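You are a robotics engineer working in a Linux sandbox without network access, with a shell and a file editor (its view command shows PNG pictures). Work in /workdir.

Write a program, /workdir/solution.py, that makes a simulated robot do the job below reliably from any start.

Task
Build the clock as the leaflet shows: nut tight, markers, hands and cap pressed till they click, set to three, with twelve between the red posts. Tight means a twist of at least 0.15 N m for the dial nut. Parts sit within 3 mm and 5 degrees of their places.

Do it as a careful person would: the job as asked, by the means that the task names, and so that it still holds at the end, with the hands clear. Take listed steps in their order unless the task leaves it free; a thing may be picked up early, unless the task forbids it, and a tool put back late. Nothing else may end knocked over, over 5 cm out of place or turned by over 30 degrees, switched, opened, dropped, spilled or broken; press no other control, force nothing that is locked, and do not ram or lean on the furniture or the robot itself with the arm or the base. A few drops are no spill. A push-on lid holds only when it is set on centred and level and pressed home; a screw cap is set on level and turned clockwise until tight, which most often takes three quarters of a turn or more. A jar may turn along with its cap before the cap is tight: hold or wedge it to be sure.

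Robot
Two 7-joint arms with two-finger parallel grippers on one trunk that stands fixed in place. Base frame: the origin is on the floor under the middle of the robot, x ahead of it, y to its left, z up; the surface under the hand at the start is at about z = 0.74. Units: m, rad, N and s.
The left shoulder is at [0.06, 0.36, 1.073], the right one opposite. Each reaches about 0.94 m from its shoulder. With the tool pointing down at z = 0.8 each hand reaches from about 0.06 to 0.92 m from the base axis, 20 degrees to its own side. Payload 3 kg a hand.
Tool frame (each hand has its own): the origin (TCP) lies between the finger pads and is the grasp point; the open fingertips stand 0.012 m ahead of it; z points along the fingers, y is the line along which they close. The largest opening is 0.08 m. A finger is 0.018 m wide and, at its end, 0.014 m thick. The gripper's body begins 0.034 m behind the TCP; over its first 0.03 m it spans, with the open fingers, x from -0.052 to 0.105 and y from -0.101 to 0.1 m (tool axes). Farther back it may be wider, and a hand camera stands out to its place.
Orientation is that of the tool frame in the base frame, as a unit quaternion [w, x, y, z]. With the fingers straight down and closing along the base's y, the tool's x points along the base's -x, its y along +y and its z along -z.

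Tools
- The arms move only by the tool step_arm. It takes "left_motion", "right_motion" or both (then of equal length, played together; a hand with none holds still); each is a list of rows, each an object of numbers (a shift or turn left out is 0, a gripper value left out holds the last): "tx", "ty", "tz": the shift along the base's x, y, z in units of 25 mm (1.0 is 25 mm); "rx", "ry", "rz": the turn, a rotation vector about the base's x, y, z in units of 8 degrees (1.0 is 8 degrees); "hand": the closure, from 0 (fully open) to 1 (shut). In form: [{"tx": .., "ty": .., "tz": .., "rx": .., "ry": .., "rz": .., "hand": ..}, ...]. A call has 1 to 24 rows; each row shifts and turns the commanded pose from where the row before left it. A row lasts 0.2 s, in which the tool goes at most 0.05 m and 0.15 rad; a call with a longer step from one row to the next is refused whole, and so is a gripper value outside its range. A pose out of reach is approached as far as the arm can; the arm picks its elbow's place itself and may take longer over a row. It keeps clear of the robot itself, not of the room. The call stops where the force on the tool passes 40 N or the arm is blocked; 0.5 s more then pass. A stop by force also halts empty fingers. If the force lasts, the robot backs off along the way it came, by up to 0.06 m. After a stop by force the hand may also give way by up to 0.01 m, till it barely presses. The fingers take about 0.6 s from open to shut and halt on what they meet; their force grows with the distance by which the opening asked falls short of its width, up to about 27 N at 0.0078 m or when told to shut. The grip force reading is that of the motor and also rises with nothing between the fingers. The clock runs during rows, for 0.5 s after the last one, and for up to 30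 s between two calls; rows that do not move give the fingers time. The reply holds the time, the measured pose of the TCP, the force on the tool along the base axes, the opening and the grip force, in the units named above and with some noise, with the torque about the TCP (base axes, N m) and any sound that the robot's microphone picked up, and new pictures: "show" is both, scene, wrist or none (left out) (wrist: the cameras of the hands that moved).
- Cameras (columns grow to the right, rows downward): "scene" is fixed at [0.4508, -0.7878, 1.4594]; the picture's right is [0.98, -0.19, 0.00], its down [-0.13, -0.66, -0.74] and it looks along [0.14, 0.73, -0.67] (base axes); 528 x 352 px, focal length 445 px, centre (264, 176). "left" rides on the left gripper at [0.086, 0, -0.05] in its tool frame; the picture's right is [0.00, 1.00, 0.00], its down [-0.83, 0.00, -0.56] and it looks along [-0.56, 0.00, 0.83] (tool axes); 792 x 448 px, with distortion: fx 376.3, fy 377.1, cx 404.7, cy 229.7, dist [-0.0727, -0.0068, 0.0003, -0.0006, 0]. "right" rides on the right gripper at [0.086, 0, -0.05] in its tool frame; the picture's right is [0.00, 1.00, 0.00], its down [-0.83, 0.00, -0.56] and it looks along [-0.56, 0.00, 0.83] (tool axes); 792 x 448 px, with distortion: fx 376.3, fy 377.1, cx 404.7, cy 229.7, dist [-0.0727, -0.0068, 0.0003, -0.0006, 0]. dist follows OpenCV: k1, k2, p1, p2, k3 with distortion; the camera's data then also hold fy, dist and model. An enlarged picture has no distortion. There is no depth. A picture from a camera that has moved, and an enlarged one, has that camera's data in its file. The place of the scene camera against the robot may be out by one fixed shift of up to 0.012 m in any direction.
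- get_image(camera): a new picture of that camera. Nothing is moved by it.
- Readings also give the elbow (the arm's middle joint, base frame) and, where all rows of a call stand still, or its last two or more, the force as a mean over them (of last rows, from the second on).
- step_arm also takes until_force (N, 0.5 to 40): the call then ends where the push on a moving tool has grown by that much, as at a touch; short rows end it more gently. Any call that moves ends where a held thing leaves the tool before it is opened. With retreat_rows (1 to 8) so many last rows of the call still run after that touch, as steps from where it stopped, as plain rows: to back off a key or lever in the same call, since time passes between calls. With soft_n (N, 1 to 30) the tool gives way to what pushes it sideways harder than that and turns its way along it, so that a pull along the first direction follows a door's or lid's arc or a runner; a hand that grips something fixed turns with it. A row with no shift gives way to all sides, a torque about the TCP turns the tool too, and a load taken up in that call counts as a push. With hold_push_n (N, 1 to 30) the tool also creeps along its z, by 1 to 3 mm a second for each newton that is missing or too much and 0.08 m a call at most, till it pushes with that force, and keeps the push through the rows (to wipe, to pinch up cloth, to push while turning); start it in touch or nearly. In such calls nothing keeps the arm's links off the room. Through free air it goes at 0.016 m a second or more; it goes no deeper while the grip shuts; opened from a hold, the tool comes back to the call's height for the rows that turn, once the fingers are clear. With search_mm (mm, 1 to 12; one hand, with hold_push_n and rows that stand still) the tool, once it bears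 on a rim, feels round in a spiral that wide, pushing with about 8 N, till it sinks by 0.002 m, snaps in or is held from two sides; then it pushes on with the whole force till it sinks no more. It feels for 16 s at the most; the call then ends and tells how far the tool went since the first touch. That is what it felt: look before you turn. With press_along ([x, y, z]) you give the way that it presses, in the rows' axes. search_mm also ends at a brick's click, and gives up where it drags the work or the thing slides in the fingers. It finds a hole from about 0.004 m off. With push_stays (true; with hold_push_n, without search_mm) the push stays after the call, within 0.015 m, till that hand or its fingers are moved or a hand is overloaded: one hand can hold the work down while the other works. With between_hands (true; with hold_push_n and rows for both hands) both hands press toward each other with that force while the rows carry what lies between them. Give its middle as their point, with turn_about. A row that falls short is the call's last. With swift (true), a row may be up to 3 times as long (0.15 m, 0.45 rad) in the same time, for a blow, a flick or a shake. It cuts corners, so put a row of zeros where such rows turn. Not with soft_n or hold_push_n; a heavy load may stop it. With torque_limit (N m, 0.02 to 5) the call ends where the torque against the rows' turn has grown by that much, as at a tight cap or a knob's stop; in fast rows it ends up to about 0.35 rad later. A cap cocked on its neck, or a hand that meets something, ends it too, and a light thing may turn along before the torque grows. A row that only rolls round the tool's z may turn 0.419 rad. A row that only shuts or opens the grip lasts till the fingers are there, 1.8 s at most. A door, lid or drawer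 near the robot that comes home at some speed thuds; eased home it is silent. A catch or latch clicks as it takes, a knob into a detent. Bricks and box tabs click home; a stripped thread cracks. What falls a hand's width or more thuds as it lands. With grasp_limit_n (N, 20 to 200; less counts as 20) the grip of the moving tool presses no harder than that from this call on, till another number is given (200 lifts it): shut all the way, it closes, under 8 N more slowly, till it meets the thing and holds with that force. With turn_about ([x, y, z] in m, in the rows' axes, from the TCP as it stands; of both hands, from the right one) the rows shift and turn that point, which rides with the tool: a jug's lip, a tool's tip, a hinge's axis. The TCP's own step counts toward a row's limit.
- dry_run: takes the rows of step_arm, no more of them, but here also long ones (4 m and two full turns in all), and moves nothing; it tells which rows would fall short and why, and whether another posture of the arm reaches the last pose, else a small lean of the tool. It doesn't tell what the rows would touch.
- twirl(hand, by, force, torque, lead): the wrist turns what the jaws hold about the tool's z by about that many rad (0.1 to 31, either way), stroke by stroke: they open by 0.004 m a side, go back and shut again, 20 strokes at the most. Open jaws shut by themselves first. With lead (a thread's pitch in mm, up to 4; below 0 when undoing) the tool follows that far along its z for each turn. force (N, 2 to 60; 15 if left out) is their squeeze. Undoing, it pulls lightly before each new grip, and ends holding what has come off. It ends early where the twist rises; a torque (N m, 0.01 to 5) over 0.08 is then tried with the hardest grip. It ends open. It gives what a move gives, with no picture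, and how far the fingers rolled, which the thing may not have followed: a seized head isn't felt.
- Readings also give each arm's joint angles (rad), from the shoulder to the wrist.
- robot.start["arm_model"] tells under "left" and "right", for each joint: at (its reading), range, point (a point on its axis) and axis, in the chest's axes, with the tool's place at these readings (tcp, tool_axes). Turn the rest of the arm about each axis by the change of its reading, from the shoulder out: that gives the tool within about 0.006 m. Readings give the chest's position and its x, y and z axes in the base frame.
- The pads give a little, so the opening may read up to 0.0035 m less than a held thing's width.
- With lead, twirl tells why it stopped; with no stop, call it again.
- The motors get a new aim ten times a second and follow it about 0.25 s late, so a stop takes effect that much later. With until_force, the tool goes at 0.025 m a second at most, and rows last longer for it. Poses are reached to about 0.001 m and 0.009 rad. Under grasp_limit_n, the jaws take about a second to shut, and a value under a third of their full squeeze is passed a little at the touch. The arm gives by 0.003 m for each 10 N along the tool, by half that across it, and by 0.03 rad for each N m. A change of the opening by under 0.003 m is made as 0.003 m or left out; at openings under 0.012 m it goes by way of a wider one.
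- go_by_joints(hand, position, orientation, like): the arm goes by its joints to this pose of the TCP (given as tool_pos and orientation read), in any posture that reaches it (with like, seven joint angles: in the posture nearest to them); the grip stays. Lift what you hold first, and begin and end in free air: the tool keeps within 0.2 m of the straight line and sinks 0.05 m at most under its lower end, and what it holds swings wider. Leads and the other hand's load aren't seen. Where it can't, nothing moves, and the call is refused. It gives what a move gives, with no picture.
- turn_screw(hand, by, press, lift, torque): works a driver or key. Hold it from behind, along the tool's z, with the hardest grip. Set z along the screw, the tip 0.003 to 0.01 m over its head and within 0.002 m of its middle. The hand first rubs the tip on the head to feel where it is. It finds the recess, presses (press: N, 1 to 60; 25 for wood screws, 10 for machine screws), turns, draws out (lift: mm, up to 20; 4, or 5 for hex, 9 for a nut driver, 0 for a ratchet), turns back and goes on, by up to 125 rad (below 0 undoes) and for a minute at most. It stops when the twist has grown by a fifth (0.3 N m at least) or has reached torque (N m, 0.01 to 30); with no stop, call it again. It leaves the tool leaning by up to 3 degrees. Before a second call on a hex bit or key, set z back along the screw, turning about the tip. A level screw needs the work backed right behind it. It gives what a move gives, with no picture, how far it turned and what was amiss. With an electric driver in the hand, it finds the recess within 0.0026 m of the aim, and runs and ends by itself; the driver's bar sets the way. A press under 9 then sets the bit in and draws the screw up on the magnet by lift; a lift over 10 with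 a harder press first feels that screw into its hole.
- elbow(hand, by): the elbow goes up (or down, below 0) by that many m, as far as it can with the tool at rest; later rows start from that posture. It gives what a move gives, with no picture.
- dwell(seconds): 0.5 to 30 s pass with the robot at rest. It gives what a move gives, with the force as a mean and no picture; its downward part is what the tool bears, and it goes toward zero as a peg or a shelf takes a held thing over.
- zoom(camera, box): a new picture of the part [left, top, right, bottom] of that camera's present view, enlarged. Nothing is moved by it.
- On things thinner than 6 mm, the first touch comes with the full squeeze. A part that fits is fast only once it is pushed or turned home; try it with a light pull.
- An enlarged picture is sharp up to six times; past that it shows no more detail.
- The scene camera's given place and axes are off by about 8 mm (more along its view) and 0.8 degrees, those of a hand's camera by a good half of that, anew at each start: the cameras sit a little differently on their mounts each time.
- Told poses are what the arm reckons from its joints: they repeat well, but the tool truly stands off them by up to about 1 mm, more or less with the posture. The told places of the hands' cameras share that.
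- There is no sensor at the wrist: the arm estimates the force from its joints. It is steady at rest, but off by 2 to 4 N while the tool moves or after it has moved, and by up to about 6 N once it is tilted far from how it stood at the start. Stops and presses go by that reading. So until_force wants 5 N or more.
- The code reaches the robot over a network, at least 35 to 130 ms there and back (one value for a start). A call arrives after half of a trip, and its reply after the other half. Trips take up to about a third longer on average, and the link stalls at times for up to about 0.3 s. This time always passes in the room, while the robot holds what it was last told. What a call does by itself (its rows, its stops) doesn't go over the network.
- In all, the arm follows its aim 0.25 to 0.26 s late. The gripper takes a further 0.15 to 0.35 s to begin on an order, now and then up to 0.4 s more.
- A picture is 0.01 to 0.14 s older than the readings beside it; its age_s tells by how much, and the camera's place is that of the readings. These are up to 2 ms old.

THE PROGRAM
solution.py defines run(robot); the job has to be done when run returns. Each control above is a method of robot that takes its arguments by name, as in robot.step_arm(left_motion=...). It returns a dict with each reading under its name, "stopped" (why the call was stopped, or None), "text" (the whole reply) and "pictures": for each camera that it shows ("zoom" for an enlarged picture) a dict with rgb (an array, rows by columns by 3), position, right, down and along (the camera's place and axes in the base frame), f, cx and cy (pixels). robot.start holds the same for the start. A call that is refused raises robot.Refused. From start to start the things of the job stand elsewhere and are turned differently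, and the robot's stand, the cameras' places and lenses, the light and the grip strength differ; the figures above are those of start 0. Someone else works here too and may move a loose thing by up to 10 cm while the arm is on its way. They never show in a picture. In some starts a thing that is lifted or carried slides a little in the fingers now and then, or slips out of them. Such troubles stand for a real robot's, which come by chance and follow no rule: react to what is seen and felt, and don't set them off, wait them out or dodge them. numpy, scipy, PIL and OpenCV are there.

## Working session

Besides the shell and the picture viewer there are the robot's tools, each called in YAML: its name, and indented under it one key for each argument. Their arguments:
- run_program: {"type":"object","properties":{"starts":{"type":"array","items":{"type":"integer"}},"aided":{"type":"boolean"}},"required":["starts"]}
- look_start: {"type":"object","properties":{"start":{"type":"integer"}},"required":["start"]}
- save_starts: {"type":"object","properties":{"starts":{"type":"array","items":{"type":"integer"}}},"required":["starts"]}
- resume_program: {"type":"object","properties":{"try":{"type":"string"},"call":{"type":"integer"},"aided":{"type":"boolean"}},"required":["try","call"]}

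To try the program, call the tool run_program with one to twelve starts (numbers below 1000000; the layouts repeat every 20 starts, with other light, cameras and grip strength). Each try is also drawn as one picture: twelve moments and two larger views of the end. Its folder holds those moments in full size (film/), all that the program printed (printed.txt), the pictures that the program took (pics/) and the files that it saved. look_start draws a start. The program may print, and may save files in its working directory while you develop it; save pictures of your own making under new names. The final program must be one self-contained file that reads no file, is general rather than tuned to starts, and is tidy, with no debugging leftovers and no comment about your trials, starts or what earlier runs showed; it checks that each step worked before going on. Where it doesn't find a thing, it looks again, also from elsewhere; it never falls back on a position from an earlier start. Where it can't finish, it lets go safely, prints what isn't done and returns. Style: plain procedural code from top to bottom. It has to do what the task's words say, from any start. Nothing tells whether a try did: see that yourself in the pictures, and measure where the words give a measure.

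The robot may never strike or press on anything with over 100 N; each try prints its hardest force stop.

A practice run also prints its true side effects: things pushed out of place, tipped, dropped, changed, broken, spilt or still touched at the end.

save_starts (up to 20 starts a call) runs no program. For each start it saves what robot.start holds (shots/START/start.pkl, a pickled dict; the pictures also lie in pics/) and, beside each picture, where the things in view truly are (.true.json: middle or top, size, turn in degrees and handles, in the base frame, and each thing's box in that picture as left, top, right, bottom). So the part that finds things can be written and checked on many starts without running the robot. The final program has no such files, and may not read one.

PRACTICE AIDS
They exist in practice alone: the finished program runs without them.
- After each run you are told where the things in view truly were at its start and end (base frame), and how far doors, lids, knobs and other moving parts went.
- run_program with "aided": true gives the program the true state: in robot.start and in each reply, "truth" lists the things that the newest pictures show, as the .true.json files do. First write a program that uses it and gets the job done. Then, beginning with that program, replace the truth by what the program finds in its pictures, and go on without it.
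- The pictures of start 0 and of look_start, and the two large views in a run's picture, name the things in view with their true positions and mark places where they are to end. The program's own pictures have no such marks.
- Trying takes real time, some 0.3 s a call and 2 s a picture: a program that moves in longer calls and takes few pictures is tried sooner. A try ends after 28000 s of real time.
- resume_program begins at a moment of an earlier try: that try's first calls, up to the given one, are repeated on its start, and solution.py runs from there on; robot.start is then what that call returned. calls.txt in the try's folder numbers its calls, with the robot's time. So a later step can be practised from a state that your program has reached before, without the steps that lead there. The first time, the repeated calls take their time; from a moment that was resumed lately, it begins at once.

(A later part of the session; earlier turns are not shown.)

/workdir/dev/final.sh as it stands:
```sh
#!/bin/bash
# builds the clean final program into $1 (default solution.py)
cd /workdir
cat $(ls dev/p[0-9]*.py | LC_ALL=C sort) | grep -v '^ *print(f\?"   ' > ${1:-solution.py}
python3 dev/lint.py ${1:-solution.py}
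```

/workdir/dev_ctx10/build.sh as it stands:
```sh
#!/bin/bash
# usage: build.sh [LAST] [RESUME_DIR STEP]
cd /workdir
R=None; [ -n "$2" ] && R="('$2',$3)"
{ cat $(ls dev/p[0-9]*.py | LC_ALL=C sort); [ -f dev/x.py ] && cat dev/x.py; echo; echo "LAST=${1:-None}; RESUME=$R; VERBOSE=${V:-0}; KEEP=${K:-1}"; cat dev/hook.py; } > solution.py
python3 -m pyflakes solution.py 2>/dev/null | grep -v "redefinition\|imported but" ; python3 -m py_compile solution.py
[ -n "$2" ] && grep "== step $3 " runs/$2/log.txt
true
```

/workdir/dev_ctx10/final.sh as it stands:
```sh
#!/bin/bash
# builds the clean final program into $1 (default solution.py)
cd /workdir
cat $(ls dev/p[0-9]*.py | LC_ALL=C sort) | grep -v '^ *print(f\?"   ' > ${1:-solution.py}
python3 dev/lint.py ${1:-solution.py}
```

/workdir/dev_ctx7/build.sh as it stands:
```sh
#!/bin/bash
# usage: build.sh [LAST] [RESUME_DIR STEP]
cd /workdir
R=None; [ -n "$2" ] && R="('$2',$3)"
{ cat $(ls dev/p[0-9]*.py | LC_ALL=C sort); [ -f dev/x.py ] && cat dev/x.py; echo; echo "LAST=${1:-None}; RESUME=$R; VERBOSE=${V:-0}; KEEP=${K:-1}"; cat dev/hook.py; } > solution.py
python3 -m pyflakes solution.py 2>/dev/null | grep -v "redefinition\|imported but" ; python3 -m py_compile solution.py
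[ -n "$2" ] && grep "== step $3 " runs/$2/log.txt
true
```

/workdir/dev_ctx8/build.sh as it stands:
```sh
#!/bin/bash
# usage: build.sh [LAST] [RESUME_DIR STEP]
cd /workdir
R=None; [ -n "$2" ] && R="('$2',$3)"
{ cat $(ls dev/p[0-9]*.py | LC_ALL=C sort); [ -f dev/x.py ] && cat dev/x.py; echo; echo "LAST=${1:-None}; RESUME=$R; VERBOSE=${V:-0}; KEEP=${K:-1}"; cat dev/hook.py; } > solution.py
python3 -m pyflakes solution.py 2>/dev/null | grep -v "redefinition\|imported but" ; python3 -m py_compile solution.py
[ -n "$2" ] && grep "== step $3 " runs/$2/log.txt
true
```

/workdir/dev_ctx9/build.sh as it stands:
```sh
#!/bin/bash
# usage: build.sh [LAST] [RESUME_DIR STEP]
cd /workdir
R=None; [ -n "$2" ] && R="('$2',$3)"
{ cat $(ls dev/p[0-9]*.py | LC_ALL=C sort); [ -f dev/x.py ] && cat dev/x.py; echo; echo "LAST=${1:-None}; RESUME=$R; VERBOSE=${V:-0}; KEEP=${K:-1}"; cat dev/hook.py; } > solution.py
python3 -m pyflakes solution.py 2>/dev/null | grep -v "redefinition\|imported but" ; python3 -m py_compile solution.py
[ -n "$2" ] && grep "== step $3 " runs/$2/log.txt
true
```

```bash
cd /workdir; cp -r dev dev_ctx11; df -h . | tail -1; dev/final.sh tmp/final_try.py; dev/build.sh; cat tmp/final_try.py | sed -n 1,800p
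```

```text
/dev/vda        252G   47G   35G  58% /
unused globals: []
unused local blade_outline {'eye'}
unused local hole_outline {'eye'}
unused local guides_outline {'eye'}
unused local leaflet_outline {'eye'}
W one-sided: {}
2412 lines; longest 130 ; over 130: []
"""Builds the clock in the leaflet's order: movement, rubber washer, panel, brass washer, nut, markers, hands, cap."""
from functools import partial
from itertools import dropwhile, islice, permutations
from types import SimpleNamespace

import cv2
import numpy as np
from scipy.ndimage import gaussian_filter1d, maximum_filter
from scipy.optimize import least_squares
from scipy.spatial.transform import Rotation

MM = 0.001
DEG = np.pi / 180
UP = np.array([0.0, 0.0, 1.0])
HANDS = ("left", "right")

# The robot. A tool pose is (x, y, z, yaw, lean about x, lean about y); yaw 0 has the camera toward the robot.
SIDE = {"left": 1, "right": -1}
TOOL_DOWN = np.diag([-1.0, 1.0, -1.0])
FULL_OPENING, LEAST_OPENING = 80 * MM, 0.6 * MM  # under the least, nothing is between the jaws
FINGERTIP = 12 * MM
HAND_POINTS = MM * np.array(  # in the tool's frame: its body, the box on its back, the camera and the wrist
    [(x, y, -34) for x in (-20, 0, 20) for y in np.linspace(-101, 101, 15)]
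    + [(x, y, z) for x in (-52, -36) for y in (-30, 0, 30) for z in (-45, -65, -85)]
    + [(x, y, -46) for x in (72, 88, 105) for y in (-14, 14)]
    + [(x, y, z) for x in (-50, 50) for y in (-40, 0, 40) for z in (-105, -135, -165)])
TABLE_Z = 0.74
WORK_AREA = ((0.2, -0.75), (0.95, 0.6))  # the corners of the area in which things are looked for

# The kit. Heights are above the table unless a name says otherwise.
BOARD = 9 * MM
CASE_HALF, CASE_HEIGHT = 27.5 * MM, 16.5 * MM
SHAFT = ((4 * MM, 36.8 * MM), (2.35 * MM, 46 * MM), (1.35 * MM, 60 * MM))  # radius, top above the case's foot
HANGER = (46.5 * MM, 8.5 * MM, 2 * MM)  # reach from the shaft, half width, height above the case's foot
POCKET_FLOOR, POCKET_TOP, SEAT, GUIDE_TOP = 34.5 * MM, 39.6 * MM, 54 * MM, 63.5 * MM
POST, BASE_HALF, BASE_TOP = (74.2 * MM, 101 * MM), 102.5 * MM, 20 * MM
PANEL_HALF, PANEL_THICKNESS, PANEL_ON_BLOCK = 90 * MM, 6 * MM, 55 * MM
HOLE_CIRCLE = 73 * MM
CLOCK_STEPS = MM * np.array([(103, 64), (82, 70), (67, 86), (14, 100)])  # half widths and heights that enclose the clock
NUT_PITCH, NUT_TWIST = 1 * MM, 0.24  # the twist in N m, with a margin over the 0.15 asked for
HOLE_RADIUS = {"large marker": 3.85 * MM, "small marker": 2.62 * MM, "shaft": 4.5 * MM}
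SEATS = {"rubber washer": CASE_HEIGHT, "brass washer": 26.3 * MM, "dial nut": 28.3 * MM,  # above the case's foot
         "hour hand": 39.6 * MM, "minute hand": 48.2 * MM, "cap": 56.2 * MM}
HOURS = {"hour hand": 3, "minute hand": 12}
UNDER = {"hour hand": "dial nut", "minute hand": "hour hand", "cap": "minute hand"}


def round_part(radius, height, top, grip, tint, bore=0.0, bevel=0.0, dome=0.0, pin=(0, 0), blade=()):
    """Sizes in millimetres. top is the height of its top where it is laid out, grip how far the fingertips reach below that."""
    return SimpleNamespace(radius=radius * MM, height=height * MM, top=top * MM, grip=grip * MM, tint=tint,
                           bore=bore * MM, bevel=bevel * MM, dome=dome * MM, pin_radius=pin[0] * MM,
                           pin=pin[1] * MM, blade=np.array(blade) * MM)


PARTS = {
    "rubber washer": round_part(13, 4, 20, 4.5, "dark", bore=4.4),
    "brass washer": round_part(11, 2, 18, 3.2, "gold", bore=4.4),
    "dial nut": round_part(11.4, 9, 18, 7.8, "grey", bore=4.3, bevel=0.75),
    "large marker": round_part(8, 9, 28, 7.8, "gold", bevel=0.8, pin=(3.7, 5)),
    "small marker": round_part(6, 9, 28, 7.8, "dark", bevel=0.8, pin=(2.45, 5)),
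    "hour hand": round_part(7, 8, 17, 6.8, "gold", bore=2.6, blade=((12, 3.8), (32.2, 6.5), (45.3, 0.3))),
    "minute hand": round_part(7, 8, 17, 6.8, "gold", bore=1.6, blade=((12, 3), (46, 4.5), (64.8, 0.3))),
    "cap": round_part(6, 9, 18, 7.5, "red", dome=3),
}

W = SimpleNamespace()  # the robot and what is known so far


class Trouble(Exception):
    """A step did not go as planned."""


# ---------------------------------------------------------------- frames

def frame(position=(0, 0, 0), rotation=np.eye(3)):
    result = np.eye(4)
    result[:3, :3], result[:3, 3] = rotation, position
    return result


def turn(vector):
    return Rotation.from_rotvec(vector).as_matrix()


def turn_vector(rotation):
    return Rotation.from_matrix(rotation).as_rotvec()


def upright(position, yaw=0.0):
    return frame(position, turn(yaw * UP))


def nudge(x):
    """The frame for three shifts and a rotation vector."""
    return frame(x[:3], turn(x[3:6]))


def place(pose, points):
    return np.asarray(points, float) @ pose[:3, :3].T + pose[:3, 3]


def inverse(pose):
    return np.linalg.inv(pose)


def heading(angle):
    return np.stack([np.cos(angle), np.sin(angle), np.zeros_like(angle)], -1)


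def bearing(vector):
    return np.arctan2(vector[1], vector[0])


def lean_of(pose):
    return np.arccos(np.clip(pose[2, 2], -1, 1))


def tipped(pose, vector, pivot):
    """A pose turned by a rotation vector about one of its own points."""
    point = place(pose, pivot)
    return frame(point, turn(vector)) @ frame(-point) @ pose


def wrap(angle, period=2 * np.pi):
    return (angle + period / 2) % period - period / 2


def unit(vectors):
    return vectors / np.linalg.norm(vectors, axis=-1, keepdims=True)


def apart(a, b):
    """Level distance between two points."""
    return float(np.hypot(a[0] - b[0], a[1] - b[1]))


def tool_frame(pose):
    return frame(pose[:3], turn([pose[4], pose[5], 0]) @ turn(pose[3] * UP) @ TOOL_DOWN)


def tool_pose(tool, near_yaw):
    """The inverse of tool_frame, with the yaw that lies nearest to near_yaw."""
    axis = np.cross(UP, -tool[:3, 2])
    lean = axis / np.sinc(np.arccos(np.clip(-tool[2, 2], -1, 1)) / np.pi)
    yaw = bearing((turn(-lean) @ tool[:3, :3] @ TOOL_DOWN)[:, 0])
    return np.r_[tool[:3, 3], near_yaw + wrap(yaw - near_yaw), lean[:2]]


def pose_at(position, yaw=0.0, pitch=0.0):
    """A tool pose; a pitch above zero makes the camera look more steeply down."""
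    return np.r_[position, yaw, pitch * heading(yaw + np.pi / 2)[:2]]


def shifted(pose, shift):
    return pose + np.r_[shift, 0, 0, 0]


def raised(pose, by):
    return shifted(pose, by * UP)


# ---------------------------------------------------------------- moving

def listen(reply):
    """Follows by ear whether the part in work has clicked home or popped out again, and passes on any touch of the arm."""
    for line in reply["text"].splitlines():
        if "leant on" in line:
            print(f"Warning: {line}")
        for word in line.replace(",", " ").split() if line.startswith("heard") else ():
            W.clicked = {"snap": True, "click": True, "pop": False}.get(word, W.clicked)
    return reply


def note(reply):
    """Keeps a reply, and notices in it when a held thing has slipped. Low down, jaws that stay apart may be on the shaft."""
    before, held, W.reply, W.settled = W.reply, W.held, listen(reply), False
    if held is None or opening(held.hand) > held.least:
        return reply
    W.reply = listen(W.robot.dwell(seconds=1))
    position = reading(held.hand, "tool_pos")
    if opening(held.hand) > LEAST_OPENING and position[2] > W.table + CLOCK_STEPS[-1][1] + FINGERTIP:
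        held.least, held.spoiled = LEAST_OPENING, True
        raise Trouble(f"the {held.name} has shifted in the fingers")
    W.held, W.lost = None, (position + before[held.hand + "_tool_pos"]) / 2
    raise Trouble(f"the {held.name} slipped out of the fingers")


def reading(hand, name):
    return np.array(W.reply[f"{hand}_{name}"])


def tool_now(hand):
    w, x, y, z = reading(hand, "orientation")
    return frame(reading(hand, "tool_pos"), Rotation.from_quat([x, y, z, w]).as_matrix())


def pose_now(hand):
    return tool_pose(tool_now(hand), W.aim[hand][3])


def opening(hand):
    return float(reading(hand, "grip_width"))


def row(shift=np.zeros(3), spin=np.zeros(3)):
    values = np.r_[np.asarray(shift) / (25 * MM), np.asarray(spin) / (8 * DEG)]
    return dict(zip(("tx", "ty", "tz", "rx", "ry", "rz"), map(float, values)))


def play(paths, **options):
    """Runs the hands through lists of tool poses, one row each. Returns why it was stopped, or None."""
    count = len(next(iter(paths.values())))
    for first in range(0, count, 24):
        motions = {}
        for hand, path in paths.items():
            tools = [tool_frame(pose) for pose in [W.aim[hand], *path[first:first + 24]]]
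            motions[hand + "_motion"] = [row(b[:3, 3] - a[:3, 3], turn_vector(b[:3, :3] @ a[:3, :3].T))
                                         for a, b in zip(tools, tools[1:])]
        stopped = note(W.robot.step_arm(**motions, **options))["stopped"]
        for hand, path in paths.items():
            done = path[first:first + 24]
            W.aim[hand] = np.array(done[len(done) // 2 if stopped else -1])
            if stopped:
                W.aim[hand] = pose_now(hand)
        if stopped:
            return stopped
    return None


def lines(goals, speed):
    """Straight paths from the present aims to the goals, all with the same number of rows."""
    steps = 1
    for hand, goal in goals.items():
        change = goal - W.aim[hand]
        steps = max(steps, np.linalg.norm(change[:3]) / (0.2 * speed),
                    (abs(change[3]) + np.linalg.norm(change[4:])) / 0.14)
    return {hand: list(np.linspace(W.aim[hand], goal, int(np.ceil(steps)) + 1)[1:]) for hand, goal in goals.items()}


def move_hands(goals, speed=0.2):
    """A move through free air, gentle with a part in hand. The arm lands a little off its aim, so the aim is averaged."""
    stopped = play(lines(goals, speed if W.held is None else min(speed, 0.1)))
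    if stopped:
        raise Trouble(f"a move was stopped: {stopped}")
    for hand, goal in goals.items():
        error = pose_now(hand) - goal
        if np.linalg.norm(error[:3]) > 6 * MM:
            W.aim[hand] = goal + error
            raise Trouble(f"the {hand} hand fell short of its goal")
        W.aim[hand] = goal + 0.3 * error


def move(hand, goal, speed=0.2):
    move_hands({hand: goal}, speed)


def lift(hand, by, speed=0.1):
    """Straight up from a touch or a press, after which the aim is no longer known."""
    play(lines({hand: raised(W.aim[hand], by)}, speed))
    W.aim[hand] = pose_now(hand)


def set_jaws(hand, width, force=200):
    """A stop by force halts the fingers, so the order is then given again."""
    closure = float(np.clip(1 - width / FULL_OPENING, 0, 1))
    for _ in range(3):
        if not note(W.robot.step_arm(**{hand + "_motion": [{"hand": closure}]}, grasp_limit_n=force))["stopped"]:
            return
        W.aim[hand] = pose_now(hand)


def rest(seconds=0.5):
    note(W.robot.dwell(seconds=seconds))
    W.settled = True


def shoulder(hand):
    return np.array([0.06, 0.36 * SIDE[hand], 1.073])


def azimuth(hand, pose):
    return bearing(pose[:3] - shoulder(hand))


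def follow_wrist(hand):
    """Takes up the tool's pose after the arm has gone its own way."""
    W.aim[hand][3] = SIDE[hand] * reading(hand, "joint angles")[6] + azimuth(hand, W.aim[hand])
    W.aim[hand] = pose_now(hand)


def spare_reach(hand, pose):
    """How much farther the arm could stretch at this tool pose."""
    axis = tool_frame(pose)[:3, 2]
    offset = pose[:3] - 0.207 * axis - shoulder(hand)
    along = offset @ axis
    return 0.719 - np.hypot(along, np.linalg.norm(offset - along * axis) - 0.088)


def cramped(hand, pose, margin=0.0):
    """By how much the wrist is too near the shoulder at this tool pose. The elbow then cannot fold and swings outward."""
    return max(0.0, 0.31 + margin - apart(pose[:3] - 0.207 * tool_frame(pose)[:3, 2], shoulder(hand)))


def roomy(hand, pose):
    """The tool pose shifted from or toward the shoulder, as far as the elbow or the arm's length needs."""
    return shifted(pose, (cramped(hand, pose) - max(0.0, 12 * MM - spare_reach(hand, pose))) * heading(azimuth(hand, pose)))


def spare_roll(hand, pose):
    """How far the last wrist joint stays from its stops at this tool pose."""
    roll = SIDE[hand] * (pose[3] - azimuth(hand, pose))
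    return min(119 * DEG - roll, roll + 209 * DEG)


# ---------------------------------------------------------------- cameras

def told_camera(picture):
    axes = np.array([picture["right"], picture["down"], picture["along"]]).T
    return frame(picture["position"], Rotation.from_matrix(axes).as_matrix())


def project(view, points):
    seen = (np.asarray(points) - view.camera[:3, 3]) @ view.camera[:3, :3]
    return seen[..., :2] / np.maximum(seen[..., 2:], 1e-3) * view.f + view.centre


def on_level(view, pixels, z):
    """Where the rays through these pixels meet the height z."""
    slopes = (np.asarray(pixels) - view.centre) / view.f
    rays = np.concatenate([slopes, np.ones_like(slopes[..., :1])], -1) @ view.camera[:3, :3].T
    return view.camera[:3, 3] + rays * (z - view.camera[2, 3]) / rays[..., 2:]


def hide(view, corners):
    """Marks the part of a view that a convex body with these corners covers."""
    hull = cv2.convexHull(np.clip(project(view, corners), -2e4, 2e4).astype(np.int32))
    cv2.fillConvexPoly(view.clear, hull, 0)


def make_view(hand, picture, rgb, f, centre, clear):
    """A picture with its calibrated camera, the tool's frame at that moment and the fingers masked."""
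    tool = frame(reading(hand, "tool_pos"), (told_camera(picture) @ inverse(W.told_mount[hand]))[:3, :3])
    view = SimpleNamespace(hand=hand, shade=np.log(rgb.astype(np.float32) + 16), clear=clear, fields={},
                           f=f, centre=np.array(centre), tool=tool, camera=tool @ W.mount[hand])
    half, margin = opening(hand) / 2, W.mount_doubt[hand]
    for side in (-1, 1):
        for sections in (((0.012, 0, 0.014), (-0.006, 0, 0.014)), ((-0.006, 0.005, 0.014), (-0.03, 0.013, 0.03))):
            hide(view, place(tool, [(x * (0.0095 + margin), side * (half + y), z + margin) for x in (-1, 1)
                                    for z, inner, outer in sections for y in (inner - margin / 4, outer + margin)]))
    return view


def enlarge(hand, box):
    if not W.settled:
        rest()
    return listen(W.robot.zoom(camera=hand, box=[float(edge) for edge in box]))["pictures"]["zoom"]


def close_view(hand, points, margin):
    """An enlarged picture that holds these points with a margin around them."""
    lens = W.lens[hand]
    seen = place(inverse(tool_now(hand) @ W.mount[hand]), np.atleast_2d(points))
    slopes = seen[:, :2] / seen[:, 2:]
    square = (slopes ** 2).sum(1, keepdims=True).clip(0, 2)
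    pixels = slopes * (1 + lens.k1 * square + lens.k2 * square ** 2) * lens.f + lens.centre
    spread = margin * lens.f / seen[:, 2:] * np.sqrt(1 + square)
    low, high = (pixels - spread).min(0), (pixels + spread).max(0)
    size = lens.size * np.clip(((high - low) / lens.size).max(), 1 / 6, 1)
< truncated lines 377-494 >
...ne(part, eye):
    """A part without its blade, with the inner edges that tell its top from its foot."""
    edges = [round_outline(without_blade(part), eye)]
    if part.bore:
        return edges[0]
    if eye[2] < -part.height:
        foot = ring(part.radius, -part.height)
        edges += [foot[facing(foot, eye)]] + [ring(SHAFT[-1][0], -part.height, 16)] * bool(part.dome)
    elif eye[2] > 0:
        top = ring(part.radius - part.bevel / 2, -part.bevel / 2)
        edges.append(top[facing(top, eye)])
    if part.pin and eye[2] < -part.height - part.pin:
        base, tip = ring(part.pin_radius, -part.height, 24), ring(part.pin_radius - MM, -part.height - part.pin, 12)
        edges += [base[facing(base, eye)], tip[facing(tip, eye)]]
    return np.vstack(edges)


def blade_outline(part, eye):
    z = 0.8 * MM - part.height
    return np.vstack([segment((a[0], side * a[1], z), (b[0], side * b[1], z), 12)
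                      for a, b in zip(part.blade, part.blade[1:]) for side in (-1, 1)])


def without_blade(part):
    return SimpleNamespace(**{**vars(part), "blade": ()})


def box_silhouette(half, low, high, eye, count, rounding=0.0):
    """The level edges of a square box that stand against the background."""
    edges = []
    for angle in np.arange(4) * np.pi / 2:
        slant = np.arctan2(eye @ heading(angle) - half, eye[2] - high)
        x = half - rounding * (1 - np.cos(slant))
        z = (low + rounding if slant > 0 else high - rounding) - rounding * np.sin(slant)
        edges.append(carried(upright((0, 0, 0), angle), segment((x, -0.9 * half, z), (x, 0.9 * half, z), count)))
    return np.vstack(edges)


def shaft_outline(eye, above=0.0):
    """The movement's bush, tube and spindle above a height, with the origin in the middle of the case's foot."""
    edges, low = [], max(above, CASE_HEIGHT)
    for radius, high in SHAFT:
        if high > low + 2 * MM:
            rim = ring(radius, high, 16)
            edges += [flanks(radius, low + 0.5 * MM, high - MM, eye, 10)]
            edges += [rim[facing(rim, eye) != (high == SHAFT[-1][1])]]
            low = high
    return np.vstack(edges)


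def stack_outline(name, eye):
    """The shaft above a part's seat, and the nut or hub just under that seat."""
    edges = [shaft_outline(eye, SEATS[name])]
    if name in UNDER:
        part = PARTS[UNDER[name]]
        top = (SEATS[UNDER[name]] + part.height) * UP
        edges.append(carried(frame(top), np.vstack([ring(part.radius - part.bevel, 0, 32),
                                                    flanks(part.radius, -part.height, 0, eye - top, 10)])))
    return np.vstack(edges)


def case_outline(eye):
    return np.vstack([box_silhouette(CASE_HALF, 0, CASE_HEIGHT, eye, 14, 3.2 * MM), shaft_outline(eye)])


def movement_outline(eye):
    edges = [case_outline(eye)]
    reach, half, z = HANGER
    if eye[0] > -0.6 * eye[2]:
        edges += [segment((reach, -half, z), (reach, half, z))]
        edges += [segment((reach - 10 * MM, y, z), (reach, y, z), 5) for y in (-half, half)]
    return np.vstack(edges)


def hole_places():
    """The twelve marker holes in the panel's frame."""
    return HOLE_CIRCLE * heading(np.arange(12) * np.pi / 6)


def hole_kind(hour):
    return "small marker" if hour % 3 else "large marker"


def hole_outline(kind, eye):
    return ring(HOLE_RADIUS[kind], 0, 24)


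def panel_outline(eye):
    edges = [ring(HOLE_RADIUS[hole_kind(hour)], 0, 12, centre) for hour, centre in enumerate(hole_places())]
    edges.append(ring(HOLE_RADIUS["shaft"], 0, 12))
    edges.append(box_silhouette(PANEL_HALF, -PANEL_THICKNESS, 0, eye, 20))
    return np.vstack(edges)


def dial_outline(eye):
    """The panel's edges, its empty holes and the markers in the others."""
    edges = [box_silhouette(PANEL_HALF, -PANEL_THICKNESS, 0, eye, 20)]
    for hour, centre in enumerate(hole_places()):
        part = PARTS[hole_kind(hour)]
        top = centre + part.height * UP
        edges.append(carried(frame(top), round_outline(part, eye - top))[::3] if hour in W.filled
                     else ring(HOLE_RADIUS[hole_kind(hour)], 0, 20, centre))
    return np.vstack(edges)


def fourfold(edges):
    return np.vstack([carried(upright((0, 0, 0), angle), np.vstack(edges)) for angle in np.arange(4) * np.pi / 2])


def guides_outline(eye):
    """The tops of the guides on the cradle's posts, which stay in view whatever it bears."""
    return fourfold([segment((x, y * POST[0], GUIDE_TOP), (x, y * 91 * MM, GUIDE_TOP), 6)
                     for x in (93.8 * MM, POST[1]) for y in (-1, 1)])


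def cradle_outline(eye):
    """The bare cradle: its base, the pocket's walls and the posts."""
    edges = [segment((BASE_HALF, -60 * MM, BASE_TOP), (BASE_HALF, 60 * MM, BASE_TOP), 14)]
    for y in (-1, 1):
        edges += [segment((x, y * 12 * MM, POCKET_TOP), (x, y * 28 * MM, POCKET_TOP), 5) for x in (30.4 * MM, 36 * MM)]
        edges += [segment((POST[0], y * POST[0], SEAT), (POST[0], y * 88 * MM, SEAT), 4)]
    return np.vstack([guides_outline(eye), fourfold(edges)])


def leaflet_outline(eye):
    """A stretch of the edge on which the leaflet stands."""
    return segment((0, -0.15, 0), (0, 0.15, 0), 60)


def clock_outline(eye):
    """The cradle with the panel in it."""
    top = (SEAT + PANEL_THICKNESS) * UP
    return np.vstack([guides_outline(eye), carried(frame(top), dial_outline(eye - top))])


# ---------------------------------------------------------------- matching outlines to pictures

def lookup(image, pixels, outside=0):
    """An image's values at these pixels, without interpolation."""
    x, y = np.rint(pixels[..., 0]).astype(int), np.rint(pixels[..., 1]).astype(int)
    inside = (x >= 0) & (y >= 0) & (x < image.shape[1]) & (y < image.shape[0])
    values = image[y.clip(0, image.shape[0] - 1), x.clip(0, image.shape[1] - 1)]
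    return np.where(inside.reshape(inside.shape + (1,) * (image.ndim - 2)), values, outside)


def edge_field(shade, clear):
    """At each pixel a complex number: its size tells how surely there is an edge, its angle twice the normal's."""
    smooth = cv2.GaussianBlur(shade, (0, 0), 0.8)
    gx, gy = (cv2.Sobel(smooth, -1, *order) / 8 for order in ((1, 0), (0, 1)))
    field = ((gx * gx - gy * gy).sum(2) + 2j * (gx * gy).sum(2)) / ((gx * gx + gy * gy).sum(2) + 0.004)
    return field * cv2.erode(clear, np.ones((5, 5), np.uint8))


def pixels_per_metre(view, point):
    return view.f / max((point - view.camera[:3, 3]) @ view.camera[:3, 2], 0.02)


def traced(view, outline, pose):
    """An outline's points in the room, their pixels and the edge's normals in the picture."""
    edges = carried(pose, outline(place(inverse(pose), view.camera[:3, 3])))
    pixels = project(view, edges[:, :3])
    along = project(view, edges[:, :3] + 0.1 * MM * edges[:, 3:]) - pixels
    return edges[:, :3], pixels, unit(along[:, ::-1] * [1, -1] + 1e-12)


def search(views, outline, poses, span, step, axes=np.eye(3)[:2]):
    """Tries each pose on a grid of shifts along two axes. Returns the best pose and its score, at most 1."""
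    ticks = np.arange(-span, span + step / 2, step)
    grid = np.stack(np.meshgrid(ticks, ticks), -1).reshape(-1, 2)
    best, best_score = poses[0], -1.0
    for pose in poses:
        scores, seen, count = np.zeros(len(grid)), np.zeros(len(grid)), 0
        for view in views:
            shrink = max(1, int(0.8 * step * pixels_per_metre(view, pose[:3, 3]) + 0.5))
            if shrink not in view.fields:
                height, width = np.array(view.clear.shape) // shrink
                shade = view.shade[:height * shrink, :width * shrink].reshape(height, shrink, width, shrink, 3)
                clear = view.clear[shrink // 2::shrink, shrink // 2::shrink][:height, :width]
                view.fields[shrink] = edge_field(shade.mean((1, 3)), np.ascontiguousarray(clear))
            points, pixels, normals = traced(view, outline, pose)
            rates = np.stack([(project(view, points + MM * axis) - pixels) / MM for axis in axes])
            moved = (pixels + np.tensordot(grid, rates, 1) + 0.5) / shrink - 0.5
            field = lookup(view.fields[shrink], moved)
            scores += (field * (normals[:, 0] - 1j * normals[:, 1]) ** 2).real.sum(1)
            seen += (field != 0).sum(1)
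            count += len(points)
        scores /= np.maximum(seen, 0.5 * count)
        if scores.max() > best_score:
            best, best_score = frame(grid[scores.argmax()] @ axes) @ pose, scores.max()
    return best, best_score


def likeness(views, outline, pose):
    """How well the pictures show an outline at this pose, from 0 to 1."""
    return np.mean([search([view], outline, [pose], 0.5 * MM, 0.5 * MM)[1] for view in views])


def nearby_edges(view, pixels, normals, reach):
    """For each pixel: how far along its normal the best edge lies, how sure it is, and whether it is in view."""
    blur = max(0.7, reach / 6)
    step = blur / 2
    offsets = np.arange(-np.ceil(reach / step) - 6, np.ceil(reach / step) + 7) * step
    across = pixels[:, None] + offsets[:, None] * normals[:, None]
    profile = 0
    for sideways in np.array([-2, -1, 0, 1, 2]) * max(1, blur / 2):
        spots = (across + sideways * normals[:, None, ::-1] * [1, -1]).astype(np.float32)
        profile += np.exp(cv2.remap(view.shade, spots[..., 0], spots[..., 1], cv2.INTER_LINEAR, None, cv2.BORDER_REPLICATE))
    profile /= profile.mean(1, keepdims=True)
    slope = np.linalg.norm(gaussian_filter1d(profile, 2, axis=1, order=1, mode="nearest"), axis=2) * 6
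    before, at, after = slope[:, 4:-6], slope[:, 5:-5], slope[:, 6:-4]
    sure = at ** 2 / (at ** 2 + 0.15 ** 2) * ((at >= before) & (at > after))
    rows, best = np.arange(len(pixels)), (sure * np.sqrt(at) * np.exp(-(offsets[5:-5] / reach) ** 2)).argmax(1)
    before, at, after = before[rows, best], at[rows, best], after[rows, best]
    found = offsets[5:-5][best] + step * np.clip(0.5 * (after - before) / (2 * at - before - after + 1e-9), -1, 1)
    return found, sure[rows, best], lookup(view.clear, across[:, 4:-4]).all(1)


def doubts(level=0.0, height=0.0, yaw=0.0, lean=0.0, ray=np.zeros(3), axes=np.eye(3)):
    """Rows of a shift and a turn by which a pose may well be off; ray is one more shift."""
    rows = np.diag([level, level, height, lean, lean, yaw]) @ np.kron(np.eye(2), axes.T)
    return np.vstack([rows, np.r_[ray, 0, 0, 0]])


def along_ray(view, point, length):
    return length * unit(point - view.camera[:3, 3])


def fit(views, outline, pose, doubt, reach=MM, in_view=0.5):
    """Fits an outline to the pictures' edges. Returns the pose and the share of the outline that was seen."""
    fitted, x = pose, np.zeros(len(doubt))
    for narrowing in (1, 1, 0.5, 0.5, 0.3, 0.3):
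        rows, misses, sures, count = [], [], [], 0
        for view in views:
            window = max(2.0, narrowing * reach * pixels_per_metre(view, fitted[:3, 3]))
            points, pixels, normals = traced(view, outline, fitted)
            found, sure, seen = nearby_edges(view, pixels, normals, window)
            shifts = doubt[:, None, :3] + np.cross(doubt[:, None, 3:], points - fitted[:3, 3])
            rates = ((project(view, points + 0.01 * shifts) - pixels) * normals).sum(2).T / 0.01
            tolerance = max(0.7, window / 4)
            rows.append(rates[seen] / tolerance)
            misses.append(found[seen] / tolerance)
            sures.append(sure[seen])
            count += len(points)
        rows, misses, sures = np.vstack(rows), np.concatenate(misses), np.concatenate(sures)
        change = np.zeros(len(doubt))
        for _ in range(6):
            weights = 0.3 * sures / (1 + (misses - rows @ change) ** 2) ** 2
            change = np.linalg.solve(rows.T * weights @ rows + np.eye(len(doubt)), rows.T * weights @ misses - x)
        x += change
        shift, spin = (x @ doubt).reshape(2, 3)
        fitted = frame(pose[:3, 3] + shift, turn(spin) @ pose[:3, :3])
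    matched = (sures > 0.3) & (np.abs(misses - rows @ change) < 1.8)
    return fitted, matched.sum() / max(len(matched), in_view * count)


def plan_view(view, z, step):
    """The picture as seen from above if all lay at the height z, with rows along x and columns along y."""
    height, width = view.clear.shape
    pixels = np.float32([(0, 0), (width, 0), (width, height), (0, height)])
    corners = on_level(view, pixels, z)[:, :2]
    low, high = np.maximum(corners.min(0), WORK_AREA[0]), np.minimum(corners.max(0), WORK_AREA[1])
    warp = cv2.getPerspectiveTransform(pixels, np.float32((corners - low)[:, ::-1] / step))
    size = np.maximum((high - low) / step, 1).astype(int)[::-1].tolist()
    return SimpleNamespace(origin=np.r_[low, z], step=step, shade=cv2.warpPerspective(view.shade, warp, size),
                           clear=cv2.warpPerspective(view.clear, warp, size, flags=cv2.INTER_NEAREST))


def peaks(plan, scores, least, spacing):
    """The points at the local maxima of scores over a plan view that exceed a least score, best first."""
    found = (scores == maximum_filter(scores, spacing)) & (scores > least)
    return plan.origin + plan.step * np.argwhere(found[..., None])[np.argsort(-scores[found])]


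def circles(view, z, radius, least=0.3):
    """The middles of level circles of this radius at the height z."""
    plan = plan_view(view, z, 0.7 * MM)
    field, size = edge_field(plan.shade, plan.clear), radius / plan.step
    ticks = np.arange(-int(size) - 3, int(size) + 4)
    spots = ticks[None] + 1j * ticks[:, None]
    weights = np.exp(-0.5 * (np.abs(spots) - size) ** 2 / 0.6)
    kernel = weights * np.exp(2j * np.angle(spots)) / weights.sum()
    scores = sum(cv2.filter2D(np.float32(part(field)), -1, np.float32(part(kernel))) for part in (np.real, np.imag))
    return peaks(plan, scores, least, 11)


# ---------------------------------------------------------------- finding things

def middle_of(part, pose):
    return place(pose, -part.height / 2 * UP)


def turned(pose, angles):
    return [pose @ upright((0, 0, 0), angle) for angle in angles]


def tinted(tint, shades):
    """Which of these shades, given as the logarithms of red, green and blue, have this tint."""
    red, yellow = shades[..., 0] - shades[..., 1], shades[..., 1] - shades[..., 2]
    if tint == "red":
        return (red > 0.5) & (yellow < 0.35)
    if tint == "gold":
        return (yellow > 0.5) & (red < 0.55)
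    return (np.abs(red) < 0.17) & (np.abs(yellow - 0.03) < 0.2)


def shades_at(view, points):
    pixels = project(view, points)
    return lookup(view.shade, pixels)[lookup(view.clear, pixels) > 0]


def tint_fits(view, name, pose):
    """Whether a good share of a part has its tint; the rest may glare or mirror what is near."""
    part = PARTS[name]
    radii = part.bore + np.array([0.3, 0.55, 0.8]) * (part.radius - part.bore)
    body = np.vstack([ring(radius, -share * part.height, 16) for radius in radii for share in (0.1, 0.5)])
```

run_program:
  starts: [169,170,171,173,175,176,177,179]

```text
start 169: the program ran to its end; ended at 1284 s after 791 calls; force stops 0; side effects: none; picture: runs/062_start169/film.png
truly, at the start (base frame, m): clock cradle middle [0.652, -0.119, 0.772], turned 98.0 degrees; clock movement middle [0.535, -0.345, 0.779], turned -95.0 degrees; rubber washer middle [0.671, 0.208, 0.758], turned -93.0 degrees; poured panel middle [0.688, -0.42, 0.792], turned -95.0 degrees; brass washer middle [0.668, 0.154, 0.757], turned -93.0 degrees; dial nut middle [0.666, 0.099, 0.753], turned -93.0 degrees; large marker middle [0.516, 0.215, 0.761], turned -93.0 degrees; small marker middle [0.56, 0.213, 0.761], turned -93.0 degrees; small marker middle [0.558, 0.167, 0.761], turned -93.0 degrees; large marker middle [0.514, 0.169, 0.761], turned -93.0 degrees; small marker middle [0.555, 0.121, 0.761], turned -93.0 degrees; small marker middle [0.553, 0.075, 0.761], turned -93.0 degrees; large marker middle [0.512, 0.123, 0.761], turned -93.0 degrees; small marker middle [0.604, 0.211, 0.761], turned -93.0 degrees; small marker middle [0.602, 0.165, 0.761], turned -93.0 degrees; large marker middle [0.509, 0.077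, 0.761], turned -93.0 degrees
truly, at the end (base frame, m): clock cradle middle [0.653, -0.119, 0.772], turned 97.0 degrees; clock movement middle [0.644, -0.12, 0.804], turned 97.0 degrees; rubber washer middle [0.654, -0.119, 0.792], turned -96.0 degrees; poured panel middle [0.653, -0.118, 0.797], turned -83.0 degrees; brass washer middle [0.653, -0.118, 0.801], turned -93.0 degrees; dial nut middle [0.653, -0.119, 0.807], turned -115.0 degrees; large marker middle [0.725, -0.109, 0.802], turned -94.0 degrees; small marker middle [0.595, -0.162, 0.802], turned -93.0 degrees; small marker middle [0.586, -0.09, 0.802], turned -93.0 degrees; large marker middle [0.581, -0.127, 0.802], turned -94.0 degrees; small marker middle [0.609, -0.06, 0.802], turned -93.0 degrees; small marker middle [0.72, -0.146, 0.802], turned -63.0 degrees; large marker middle [0.644, -0.046, 0.802], turned -94.0 degrees; small marker middle [0.711, -0.074, 0.802], turned -93.0 degrees; small marker middle [0.697, -0.176, 0.802], turned -96.0 degrees; large marker middle [0.662, -0.19, 0.802], turned -94.0 degrees

start 170: the program ran to its end; ended at 1372 s after 928 calls; force stops 0; side effects: none; picture: runs/062_start170/film.png
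truly, at the start (base frame, m): clock cradle middle [0.512, -0.119, 0.772], turned 91.0 degrees; clock movement middle [0.336, -0.294, 0.779], turned -50.0 degrees; rubber washer middle [0.54, 0.207, 0.758], turned -97.0 degrees; poured panel middle [0.532, -0.365, 0.792], turned -92.0 degrees; brass washer middle [0.534, 0.153, 0.757], turned -97.0 degrees; dial nut middle [0.544, 0.098, 0.753], turned 121.0 degrees; large marker middle [0.387, 0.225, 0.761], turned -97.0 degrees; small marker middle [0.43, 0.22, 0.761], turned -97.0 degrees; small marker middle [0.425, 0.174, 0.761], turned -97.0 degrees; large marker middle [0.381, 0.179, 0.761], turned -97.0 degrees; small marker middle [0.42, 0.129, 0.761], turned -97.0 degrees; small marker middle [0.414, 0.083, 0.761], turned -97.0 degrees; large marker middle [0.376, 0.134, 0.761], turned -97.0 degrees; small marker middle [0.474, 0.215, 0.761], turned -97.0 degrees; small marker middle [0.469, 0.169, 0.761], turned -97.0 degrees; large marker middle [0.37, 0.088, 0.761], turned -97.0 degrees
truly, at the end (base frame, m): clock cradle middle [0.504, -0.12, 0.772], turned 94.0 degrees; rubber washer middle [0.504, -0.119, 0.792], turned -98.0 degrees; poured panel middle [0.503, -0.12, 0.797], turned -86.0 degrees; brass washer middle [0.504, -0.12, 0.801], turned 172.0 degrees; dial nut middle [0.504, -0.12, 0.807], turned 99.0 degrees; large marker middle [0.508, -0.192, 0.802], turned -95.0 degrees; small marker middle [0.471, -0.185, 0.802], turned -95.0 degrees; small marker middle [0.462, -0.059, 0.802], turned -98.0 degrees; large marker middle [0.576, -0.115, 0.802], turned -95.0 degrees; small marker middle [0.438, -0.088, 0.802], turned -99.0 degrees; small marker middle [0.564, -0.079, 0.802],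 turned -64.0 degrees; large marker middle [0.43, -0.125, 0.802], turned -95.0 degrees; small marker middle [0.569, -0.152, 0.802], turned -96.0 degrees; small marker middle [0.443, -0.16, 0.802], turned -96.0 degrees; large marker middle [0.498, -0.047, 0.802], turned -97.0 degrees; small marker middle [0.535, -0.054, 0.802], turned -98.0 degrees
large marker 3: the large marker is not in its place
large marker 3: the large marker is not in its place
large marker 3: the large marker is not in its place

start 171: the program ran to its end; ended at 1127 s after 745 calls; force stops 0; side effects: none; picture: runs/062_start171/film.png
truly, at the start (base frame, m): clock cradle middle [0.619, -0.106, 0.772], turned -2.0 degrees; clock movement middle [0.489, -0.32, 0.779], turned -10.0 degrees; rubber washer middle [0.599, 0.205, 0.758], turned -88.0 degrees; poured panel middle [0.629, -0.403, 0.792], turned -100.0 degrees; brass washer middle [0.601, 0.151, 0.757], turned -88.0 degrees; dial nut middle [0.603, 0.096, 0.753], turned -88.0 degrees; large marker middle [0.444, 0.199, 0.761], turned -88.0 degrees; small marker middle [0.488, 0.201, 0.761], turned -88.0 degrees; small marker middle [0.49, 0.155, 0.761], turned -88.0 degrees; large marker middle [0.446, 0.153, 0.761], turned -88.0 degrees; small marker middle [0.491, 0.109, 0.761], turned -88.0 degrees; small marker middle [0.493, 0.063, 0.761], turned -88.0 degrees; large marker middle [0.447, 0.107, 0.761], turned -88.0 degrees; small marker middle [0.532, 0.203, 0.761], turned -88.0 degrees; small marker middle [0.534, 0.157, 0.761], turned -88.0 degrees; large marker middle [0.449, 0.061, 0.761], turned -88.0 degrees
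truly, at the end (base frame, m): clock cradle middle [0.618, -0.106, 0.772], turned -2.0 degrees; clock movement middle [0.619, -0.096, 0.804], turned -3.0 degrees; rubber washer middle [0.619, -0.106, 0.792], turned -92.0 degrees; poured panel middle [0.618, -0.106, 0.797], turned -92.0 degrees; brass washer middle [0.618, -0.106, 0.801], turned -88.0 degrees; dial nut middle [0.618, -0.106, 0.807], turned -155.0 degrees; large marker middle [0.691, -0.109, 0.802], turned -74.0 degrees; small marker middle [0.579, -0.168, 0.802], turned -87.0 degrees; small marker middle [0.553, -0.141, 0.802], turned -87.0 degrees; large marker middle [0.615, -0.179, 0.802], turned -87.0 degrees; small marker middle [0.583, -0.042, 0.802], turned -88.0 degrees; small marker middle [0.682, -0.072, 0.802], turned -88.0 degrees; large marker middle [0.62, -0.033, 0.802], turned -88.0 degrees; small marker middle [0.652, -0.171, 0.802], turned -81.0 degrees; small marker middle [0.68, -0.145, 0.802], turned -88.0 degrees; large marker middle [0.545, -0.104, 0.802], turned -88.0 degrees

start 173: the program ran to its end; ended at 1133 s after 780 calls; force stops 0; side effects: none; picture: runs/062_start173/film.png
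truly, at the start (base frame, m): clock cradle middle [0.585, -0.086, 0.772], turned -89.0 degrees; clock movement middle [0.442, -0.317, 0.779], turned -46.0 degrees; rubber washer middle [0.61, 0.214, 0.758], turned -90.0 degrees; poured panel middle [0.63, -0.365, 0.792], turned -90.0 degrees; brass washer middle [0.61, 0.16, 0.757], turned -90.0 degrees; dial nut middle [0.625, 0.101, 0.753], turned 153.0 degrees; large marker middle [0.455, 0.214, 0.761], turned -90.0 degrees; small marker middle [0.499, 0.214, 0.761], turned -90.0 degrees; small marker middle [0.499, 0.168, 0.761], turned -90.0 degrees; large marker middle [0.455, 0.168, 0.761], turned -90.0 degrees; small marker middle [0.499, 0.122, 0.761], turned -90.0 degrees; small marker middle [0.499, 0.076, 0.761], turned -90.0 degrees; large marker middle [0.455, 0.122, 0.761], turned -90.0 degrees; small marker middle [0.543, 0.214, 0.761], turned -90.0 degrees; small marker middle [0.543, 0.168, 0.761], turned -90.0 degrees; large marker middle [0.455, 0.076, 0.761], turned -90.0 degrees
truly, at the end (base frame, m): clock cradle middle [0.585, -0.086, 0.772], turned -89.0 degrees; rubber washer middle [0.585, -0.086, 0.792], turned -93.0 degrees; poured panel middle [0.585, -0.086, 0.797], turned -89.0 degrees; brass washer middle [0.585, -0.086, 0.801], turned -91.0 degrees; dial nut middle [0.585, -0.086, 0.807], turned -171.0 degrees; large marker middle [0.658, -0.085, 0.802], turned -91.0 degrees; small marker middle [0.649, -0.122, 0.802], turned -90.0 degrees; small marker middle [0.621, -0.022, 0.802], turned -90.0 degrees; large marker middle [0.512, -0.087, 0.802], turned -90.0 degrees; small marker middle [0.522, -0.05, 0.802], turned -60.0 degrees; small marker middle [0.622, -0.149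, 0.802], turned -45.0 degrees; large marker middle [0.584, -0.013, 0.802], turned -90.0 degrees; small marker middle [0.648, -0.049, 0.802], turned -89.0 degrees; small marker middle [0.549, -0.149, 0.802], turned -90.0 degrees; large marker middle [0.586, -0.159, 0.802], turned -90.0 degrees; small marker middle [0.522, -0.123, 0.802], turned -60.0 degrees

start 175: the program ran to its end; ended at 1371 s after 944 calls; force stops 0; side effects: none; picture: runs/062_start175/film.png
truly, at the start (base frame, m): clock cradle middle [0.603, -0.171, 0.772], turned 88.0 degrees; clock movement middle [0.477, -0.346, 0.779], turned -90.0 degrees; rubber washer middle [0.622, 0.212, 0.758], turned -86.0 degrees; poured panel middle [0.638, -0.405, 0.792], turned -90.0 degrees; brass washer middle [0.626, 0.158, 0.757], turned -86.0 degrees; dial nut middle [0.63, 0.103, 0.753], turned -86.0 degrees; large marker middle [0.468, 0.201, 0.761], turned -86.0 degrees; small marker middle [0.511, 0.204, 0.761], turned -86.0 degrees; small marker middle [0.515, 0.158, 0.761], turned -86.0 degrees; large marker middle [0.471, 0.155, 0.761], turned -86.0 degrees; small marker middle [0.518, 0.112, 0.761], turned -86.0 degrees; small marker middle [0.521, 0.067, 0.761], turned -86.0 degrees; large marker middle [0.474, 0.109, 0.761], turned -86.0 degrees; small marker middle [0.555, 0.207, 0.761], turned -86.0 degrees; small marker middle [0.559, 0.161, 0.761], turned -86.0 degrees; large marker middle [0.477, 0.064, 0.761], turned -86.0 degrees
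truly, at the end (base frame, m): clock cradle middle [0.603, -0.171, 0.772], turned 88.0 degrees; rubber washer middle [0.603, -0.172, 0.792], turned -87.0 degrees; poured panel middle [0.603, -0.171, 0.797], turned -92.0 degrees; brass washer middle [0.603, -0.171, 0.801], turned -86.0 degrees; dial nut middle [0.603, -0.171, 0.807], turned -106.0 degrees; large marker middle [0.676, -0.173, 0.802], turned -86.0 degrees; small marker middle [0.539, -0.204, 0.802], turned 79.0 degrees; small marker middle [0.637, -0.235, 0.802], turned -86.0 degrees; large marker middle [0.606, -0.098, 0.802], turned -86.0 degrees; small marker middle [0.542, -0.131, 0.802], turned -86.0 degrees; small marker middle [0.564, -0.232, 0.802], turned -86.0 degrees; large marker middle [0.6, -0.243, 0.802], turned -84.0 degrees; small marker middle [0.665, -0.21, 0.802], turned -86.0 degrees; small marker middle [0.668, -0.137, 0.802], turned -85.0 degrees; large marker middle [0.53, -0.168, 0.802], turned -85.0 degrees; small marker middle [0.642, -0.109, 0.802], turned -86.0 degrees
small marker 6: the small marker slipped out of the fingers

start 176: the program ran to its end; ended at 1309 s after 859 calls; force stops 0; side effects: none; picture: runs/062_start176/film.png
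truly, at the start (base frame, m): clock cradle middle [0.523, -0.06, 0.772], turned -171.0 degrees; clock movement middle [0.442, -0.298, 0.779], turned -100.0 degrees; rubber washer middle [0.56, 0.264, 0.758], turned -90.0 degrees; poured panel middle [0.59, -0.385, 0.792], turned -100.0 degrees; brass washer middle [0.56, 0.21, 0.757], turned -90.0 degrees; dial nut middle [0.56, 0.155, 0.753], turned -90.0 degrees; small marker middle [0.449, 0.264, 0.761], turned -90.0 degrees; small marker middle [0.449, 0.218, 0.761], turned -90.0 degrees; large marker middle [0.405, 0.218, 0.761], turned -90.0 degrees; small marker middle [0.449, 0.172, 0.761], turned -90.0 degrees; small marker middle [0.449, 0.126, 0.761], turned -90.0 degrees; large marker middle [0.405, 0.172, 0.761], turned -90.0 degrees; small marker middle [0.493, 0.264, 0.761], turned -90.0 degrees; small marker middle [0.493, 0.218, 0.761], turned -90.0 degrees; large marker middle [0.405, 0.126, 0.761], turned -90.0 degrees; small marker middle [0.493, 0.172, 0.761], turned -90.0 degrees
truly, at the end (base frame, m): clock cradle middle [0.517, -0.061, 0.772], turned -170.0 degrees; rubber washer middle [0.517, -0.061, 0.792], turned 19.0 degrees; poured panel middle [0.516, -0.06, 0.797], turned -80.0 degrees; brass washer middle [0.516, -0.06, 0.801], turned -88.0 degrees; dial nut middle [0.516, -0.061, 0.807], turned -79.0 degrees; large marker middle [0.588, -0.048, 0.802], turned -90.0 degrees; small marker middle [0.572, -0.014, 0.802], turned -90.0 degrees; small marker middle [0.541, 0.008, 0.802], turned -88.0 degrees; large marker middle [0.528, -0.132, 0.802], turned -89.0 degrees; small marker middle [0.46, -0.107, 0.802], turned -90.0 degrees; small marker middle [0.448, -0.035, 0.802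], turned -45.0 degrees; large marker middle [0.504, 0.012, 0.802], turned -90.0 degrees; small marker middle [0.585, -0.085, 0.802], turned -90.0 degrees; small marker middle [0.491, -0.129, 0.802], turned -89.0 degrees; large marker middle [0.444, -0.073, 0.802], turned -60.0 degrees; small marker middle [0.563, -0.116, 0.802], turned -90.0 degrees
rubber washer: the rubber washer slipped out of the fingers
rubber washer: the rubber washer is not to be made out in the fingers

start 177: the program ran to its end; ended at 1221 s after 763 calls; force stops 0; side effects: none; picture: runs/062_start177/film.png
truly, at the start (base frame, m): clock cradle middle [0.627, 0.01, 0.772], turned -89.0 degrees; clock movement middle [0.462, -0.238, 0.779], turned -77.0 degrees; rubber washer middle [0.61, 0.314, 0.758], turned -90.0 degrees; poured panel middle [0.632, -0.259, 0.792], turned -77.0 degrees; brass washer middle [0.61, 0.26, 0.757], turned -90.0 degrees; dial nut middle [0.61, 0.205, 0.753], turned -90.0 degrees; large marker middle [0.455, 0.314, 0.761], turned -90.0 degrees; small marker middle [0.499, 0.314, 0.761], turned -90.0 degrees; small marker middle [0.499, 0.268, 0.761], turned -90.0 degrees; large marker middle [0.455, 0.268, 0.761], turned -90.0 degrees; small marker middle [0.499, 0.222, 0.761], turned -90.0 degrees; small marker middle [0.499, 0.176, 0.761], turned -90.0 degrees; large marker middle [0.455, 0.222, 0.761], turned -90.0 degrees; small marker middle [0.543, 0.314, 0.761], turned -90.0 degrees; small marker middle [0.543, 0.268, 0.761], turned -90.0 degrees; large marker middle [0.455, 0.176, 0.761], turned -90.0 degrees
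truly, at the end (base frame, m): clock cradle middle [0.623, 0.01, 0.772], turned -90.0 degrees; clock movement middle [0.632, 0.01, 0.804], turned -90.0 degrees; rubber washer middle [0.623, 0.011, 0.792], turned -94.0 degrees; poured panel middle [0.622, 0.01, 0.797], turned -90.0 degrees; brass washer middle [0.622, 0.01, 0.801], turned -92.0 degrees; dial nut middle [0.622, 0.01, 0.807], turned -158.0 degrees; large marker middle [0.623, -0.063, 0.802], turned -90.0 degrees; small marker middle [0.685, 0.047, 0.802], turned -90.0 degrees; small marker middle [0.658, 0.074, 0.802], turned -90.0 degrees; large marker middle [0.695, 0.011, 0.802], turned -90.0 degrees; small marker middle [0.559, 0.046, 0.802], turned -90.0 degrees; small marker middle [0.586, -0.053, 0.802], turned -75.0 degrees; large marker middle [0.622, 0.083, 0.802], turned -90.0 degrees; small marker middle [0.686, -0.026, 0.802], turned -90.0 degrees; small marker middle [0.659, -0.053, 0.802], turned -90.0 degrees; large marker middle [0.549, 0.01, 0.802], turned -90.0 degrees

start 179: the program ran to its end; ended at 1454 s after 990 calls; force stops 3, the hardest at 40 N; side effects: none; picture: runs/062_start179/film.png
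truly, at the start (base frame, m): clock cradle middle [0.49, -0.11, 0.772], turned -90.0 degrees; clock movement middle [0.345, -0.303, 0.779], turned -4.0 degrees; rubber washer middle [0.533, 0.217, 0.758], turned -91.0 degrees; poured panel middle [0.534, -0.396, 0.792], turned -96.0 degrees; brass washer middle [0.532, 0.163, 0.757], turned -91.0 degrees; dial nut middle [0.532, 0.108, 0.753], turned -91.0 degrees; large marker middle [0.378, 0.219, 0.761], turned -91.0 degrees; small marker middle [0.422, 0.218, 0.761], turned -91.0 degrees; small marker middle [0.422, 0.172, 0.761], turned -91.0 degrees; large marker middle [0.378, 0.173, 0.761], turned -91.0 degrees; small marker middle [0.421, 0.126, 0.761], turned -91.0 degrees; small marker middle [0.42, 0.08, 0.761], turned -91.0 degrees; large marker middle [0.377, 0.127, 0.761], turned -91.0 degrees; small marker middle [0.466, 0.218, 0.761], turned -91.0 degrees; small marker middle [0.466, 0.172, 0.761], turned -91.0 degrees; large marker middle [0.376, 0.081, 0.761], turned -91.0 degrees
truly, at the end (base frame, m): clock cradle middle [0.488, -0.11, 0.772], turned -90.0 degrees; rubber washer middle [0.488, -0.11, 0.792], turned -91.0 degrees; poured panel middle [0.488, -0.11, 0.797], turned -90.0 degrees; brass washer middle [0.488, -0.11, 0.801], turned -113.0 degrees; dial nut middle [0.488, -0.11, 0.807], turned -111.0 degrees; large marker middle [0.415, -0.11, 0.802], turned -90.0 degrees; small marker middle [0.425, -0.073, 0.802], turned -10.0 degrees; small marker middle [0.451, -0.047, 0.802], turned -91.0 degrees; large marker middle [0.488, -0.037, 0.802], turned -91.0 degrees; small marker middle [0.525, -0.173, 0.802], turned -90.0 degrees; small marker middle [0.524, -0.046, 0.802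], turned -45.0 degrees; large marker middle [0.488, -0.183, 0.802], turned -91.0 degrees; small marker middle [0.452, -0.173, 0.802], turned -90.0 degrees; small marker middle [0.551, -0.146, 0.802], turned -90.0 degrees; large marker middle [0.561, -0.11, 0.802], turned -80.0 degrees; small marker middle [0.551, -0.073, 0.802], turned -63.0 degrees
small marker 3: the small marker slipped out of the fingers
```

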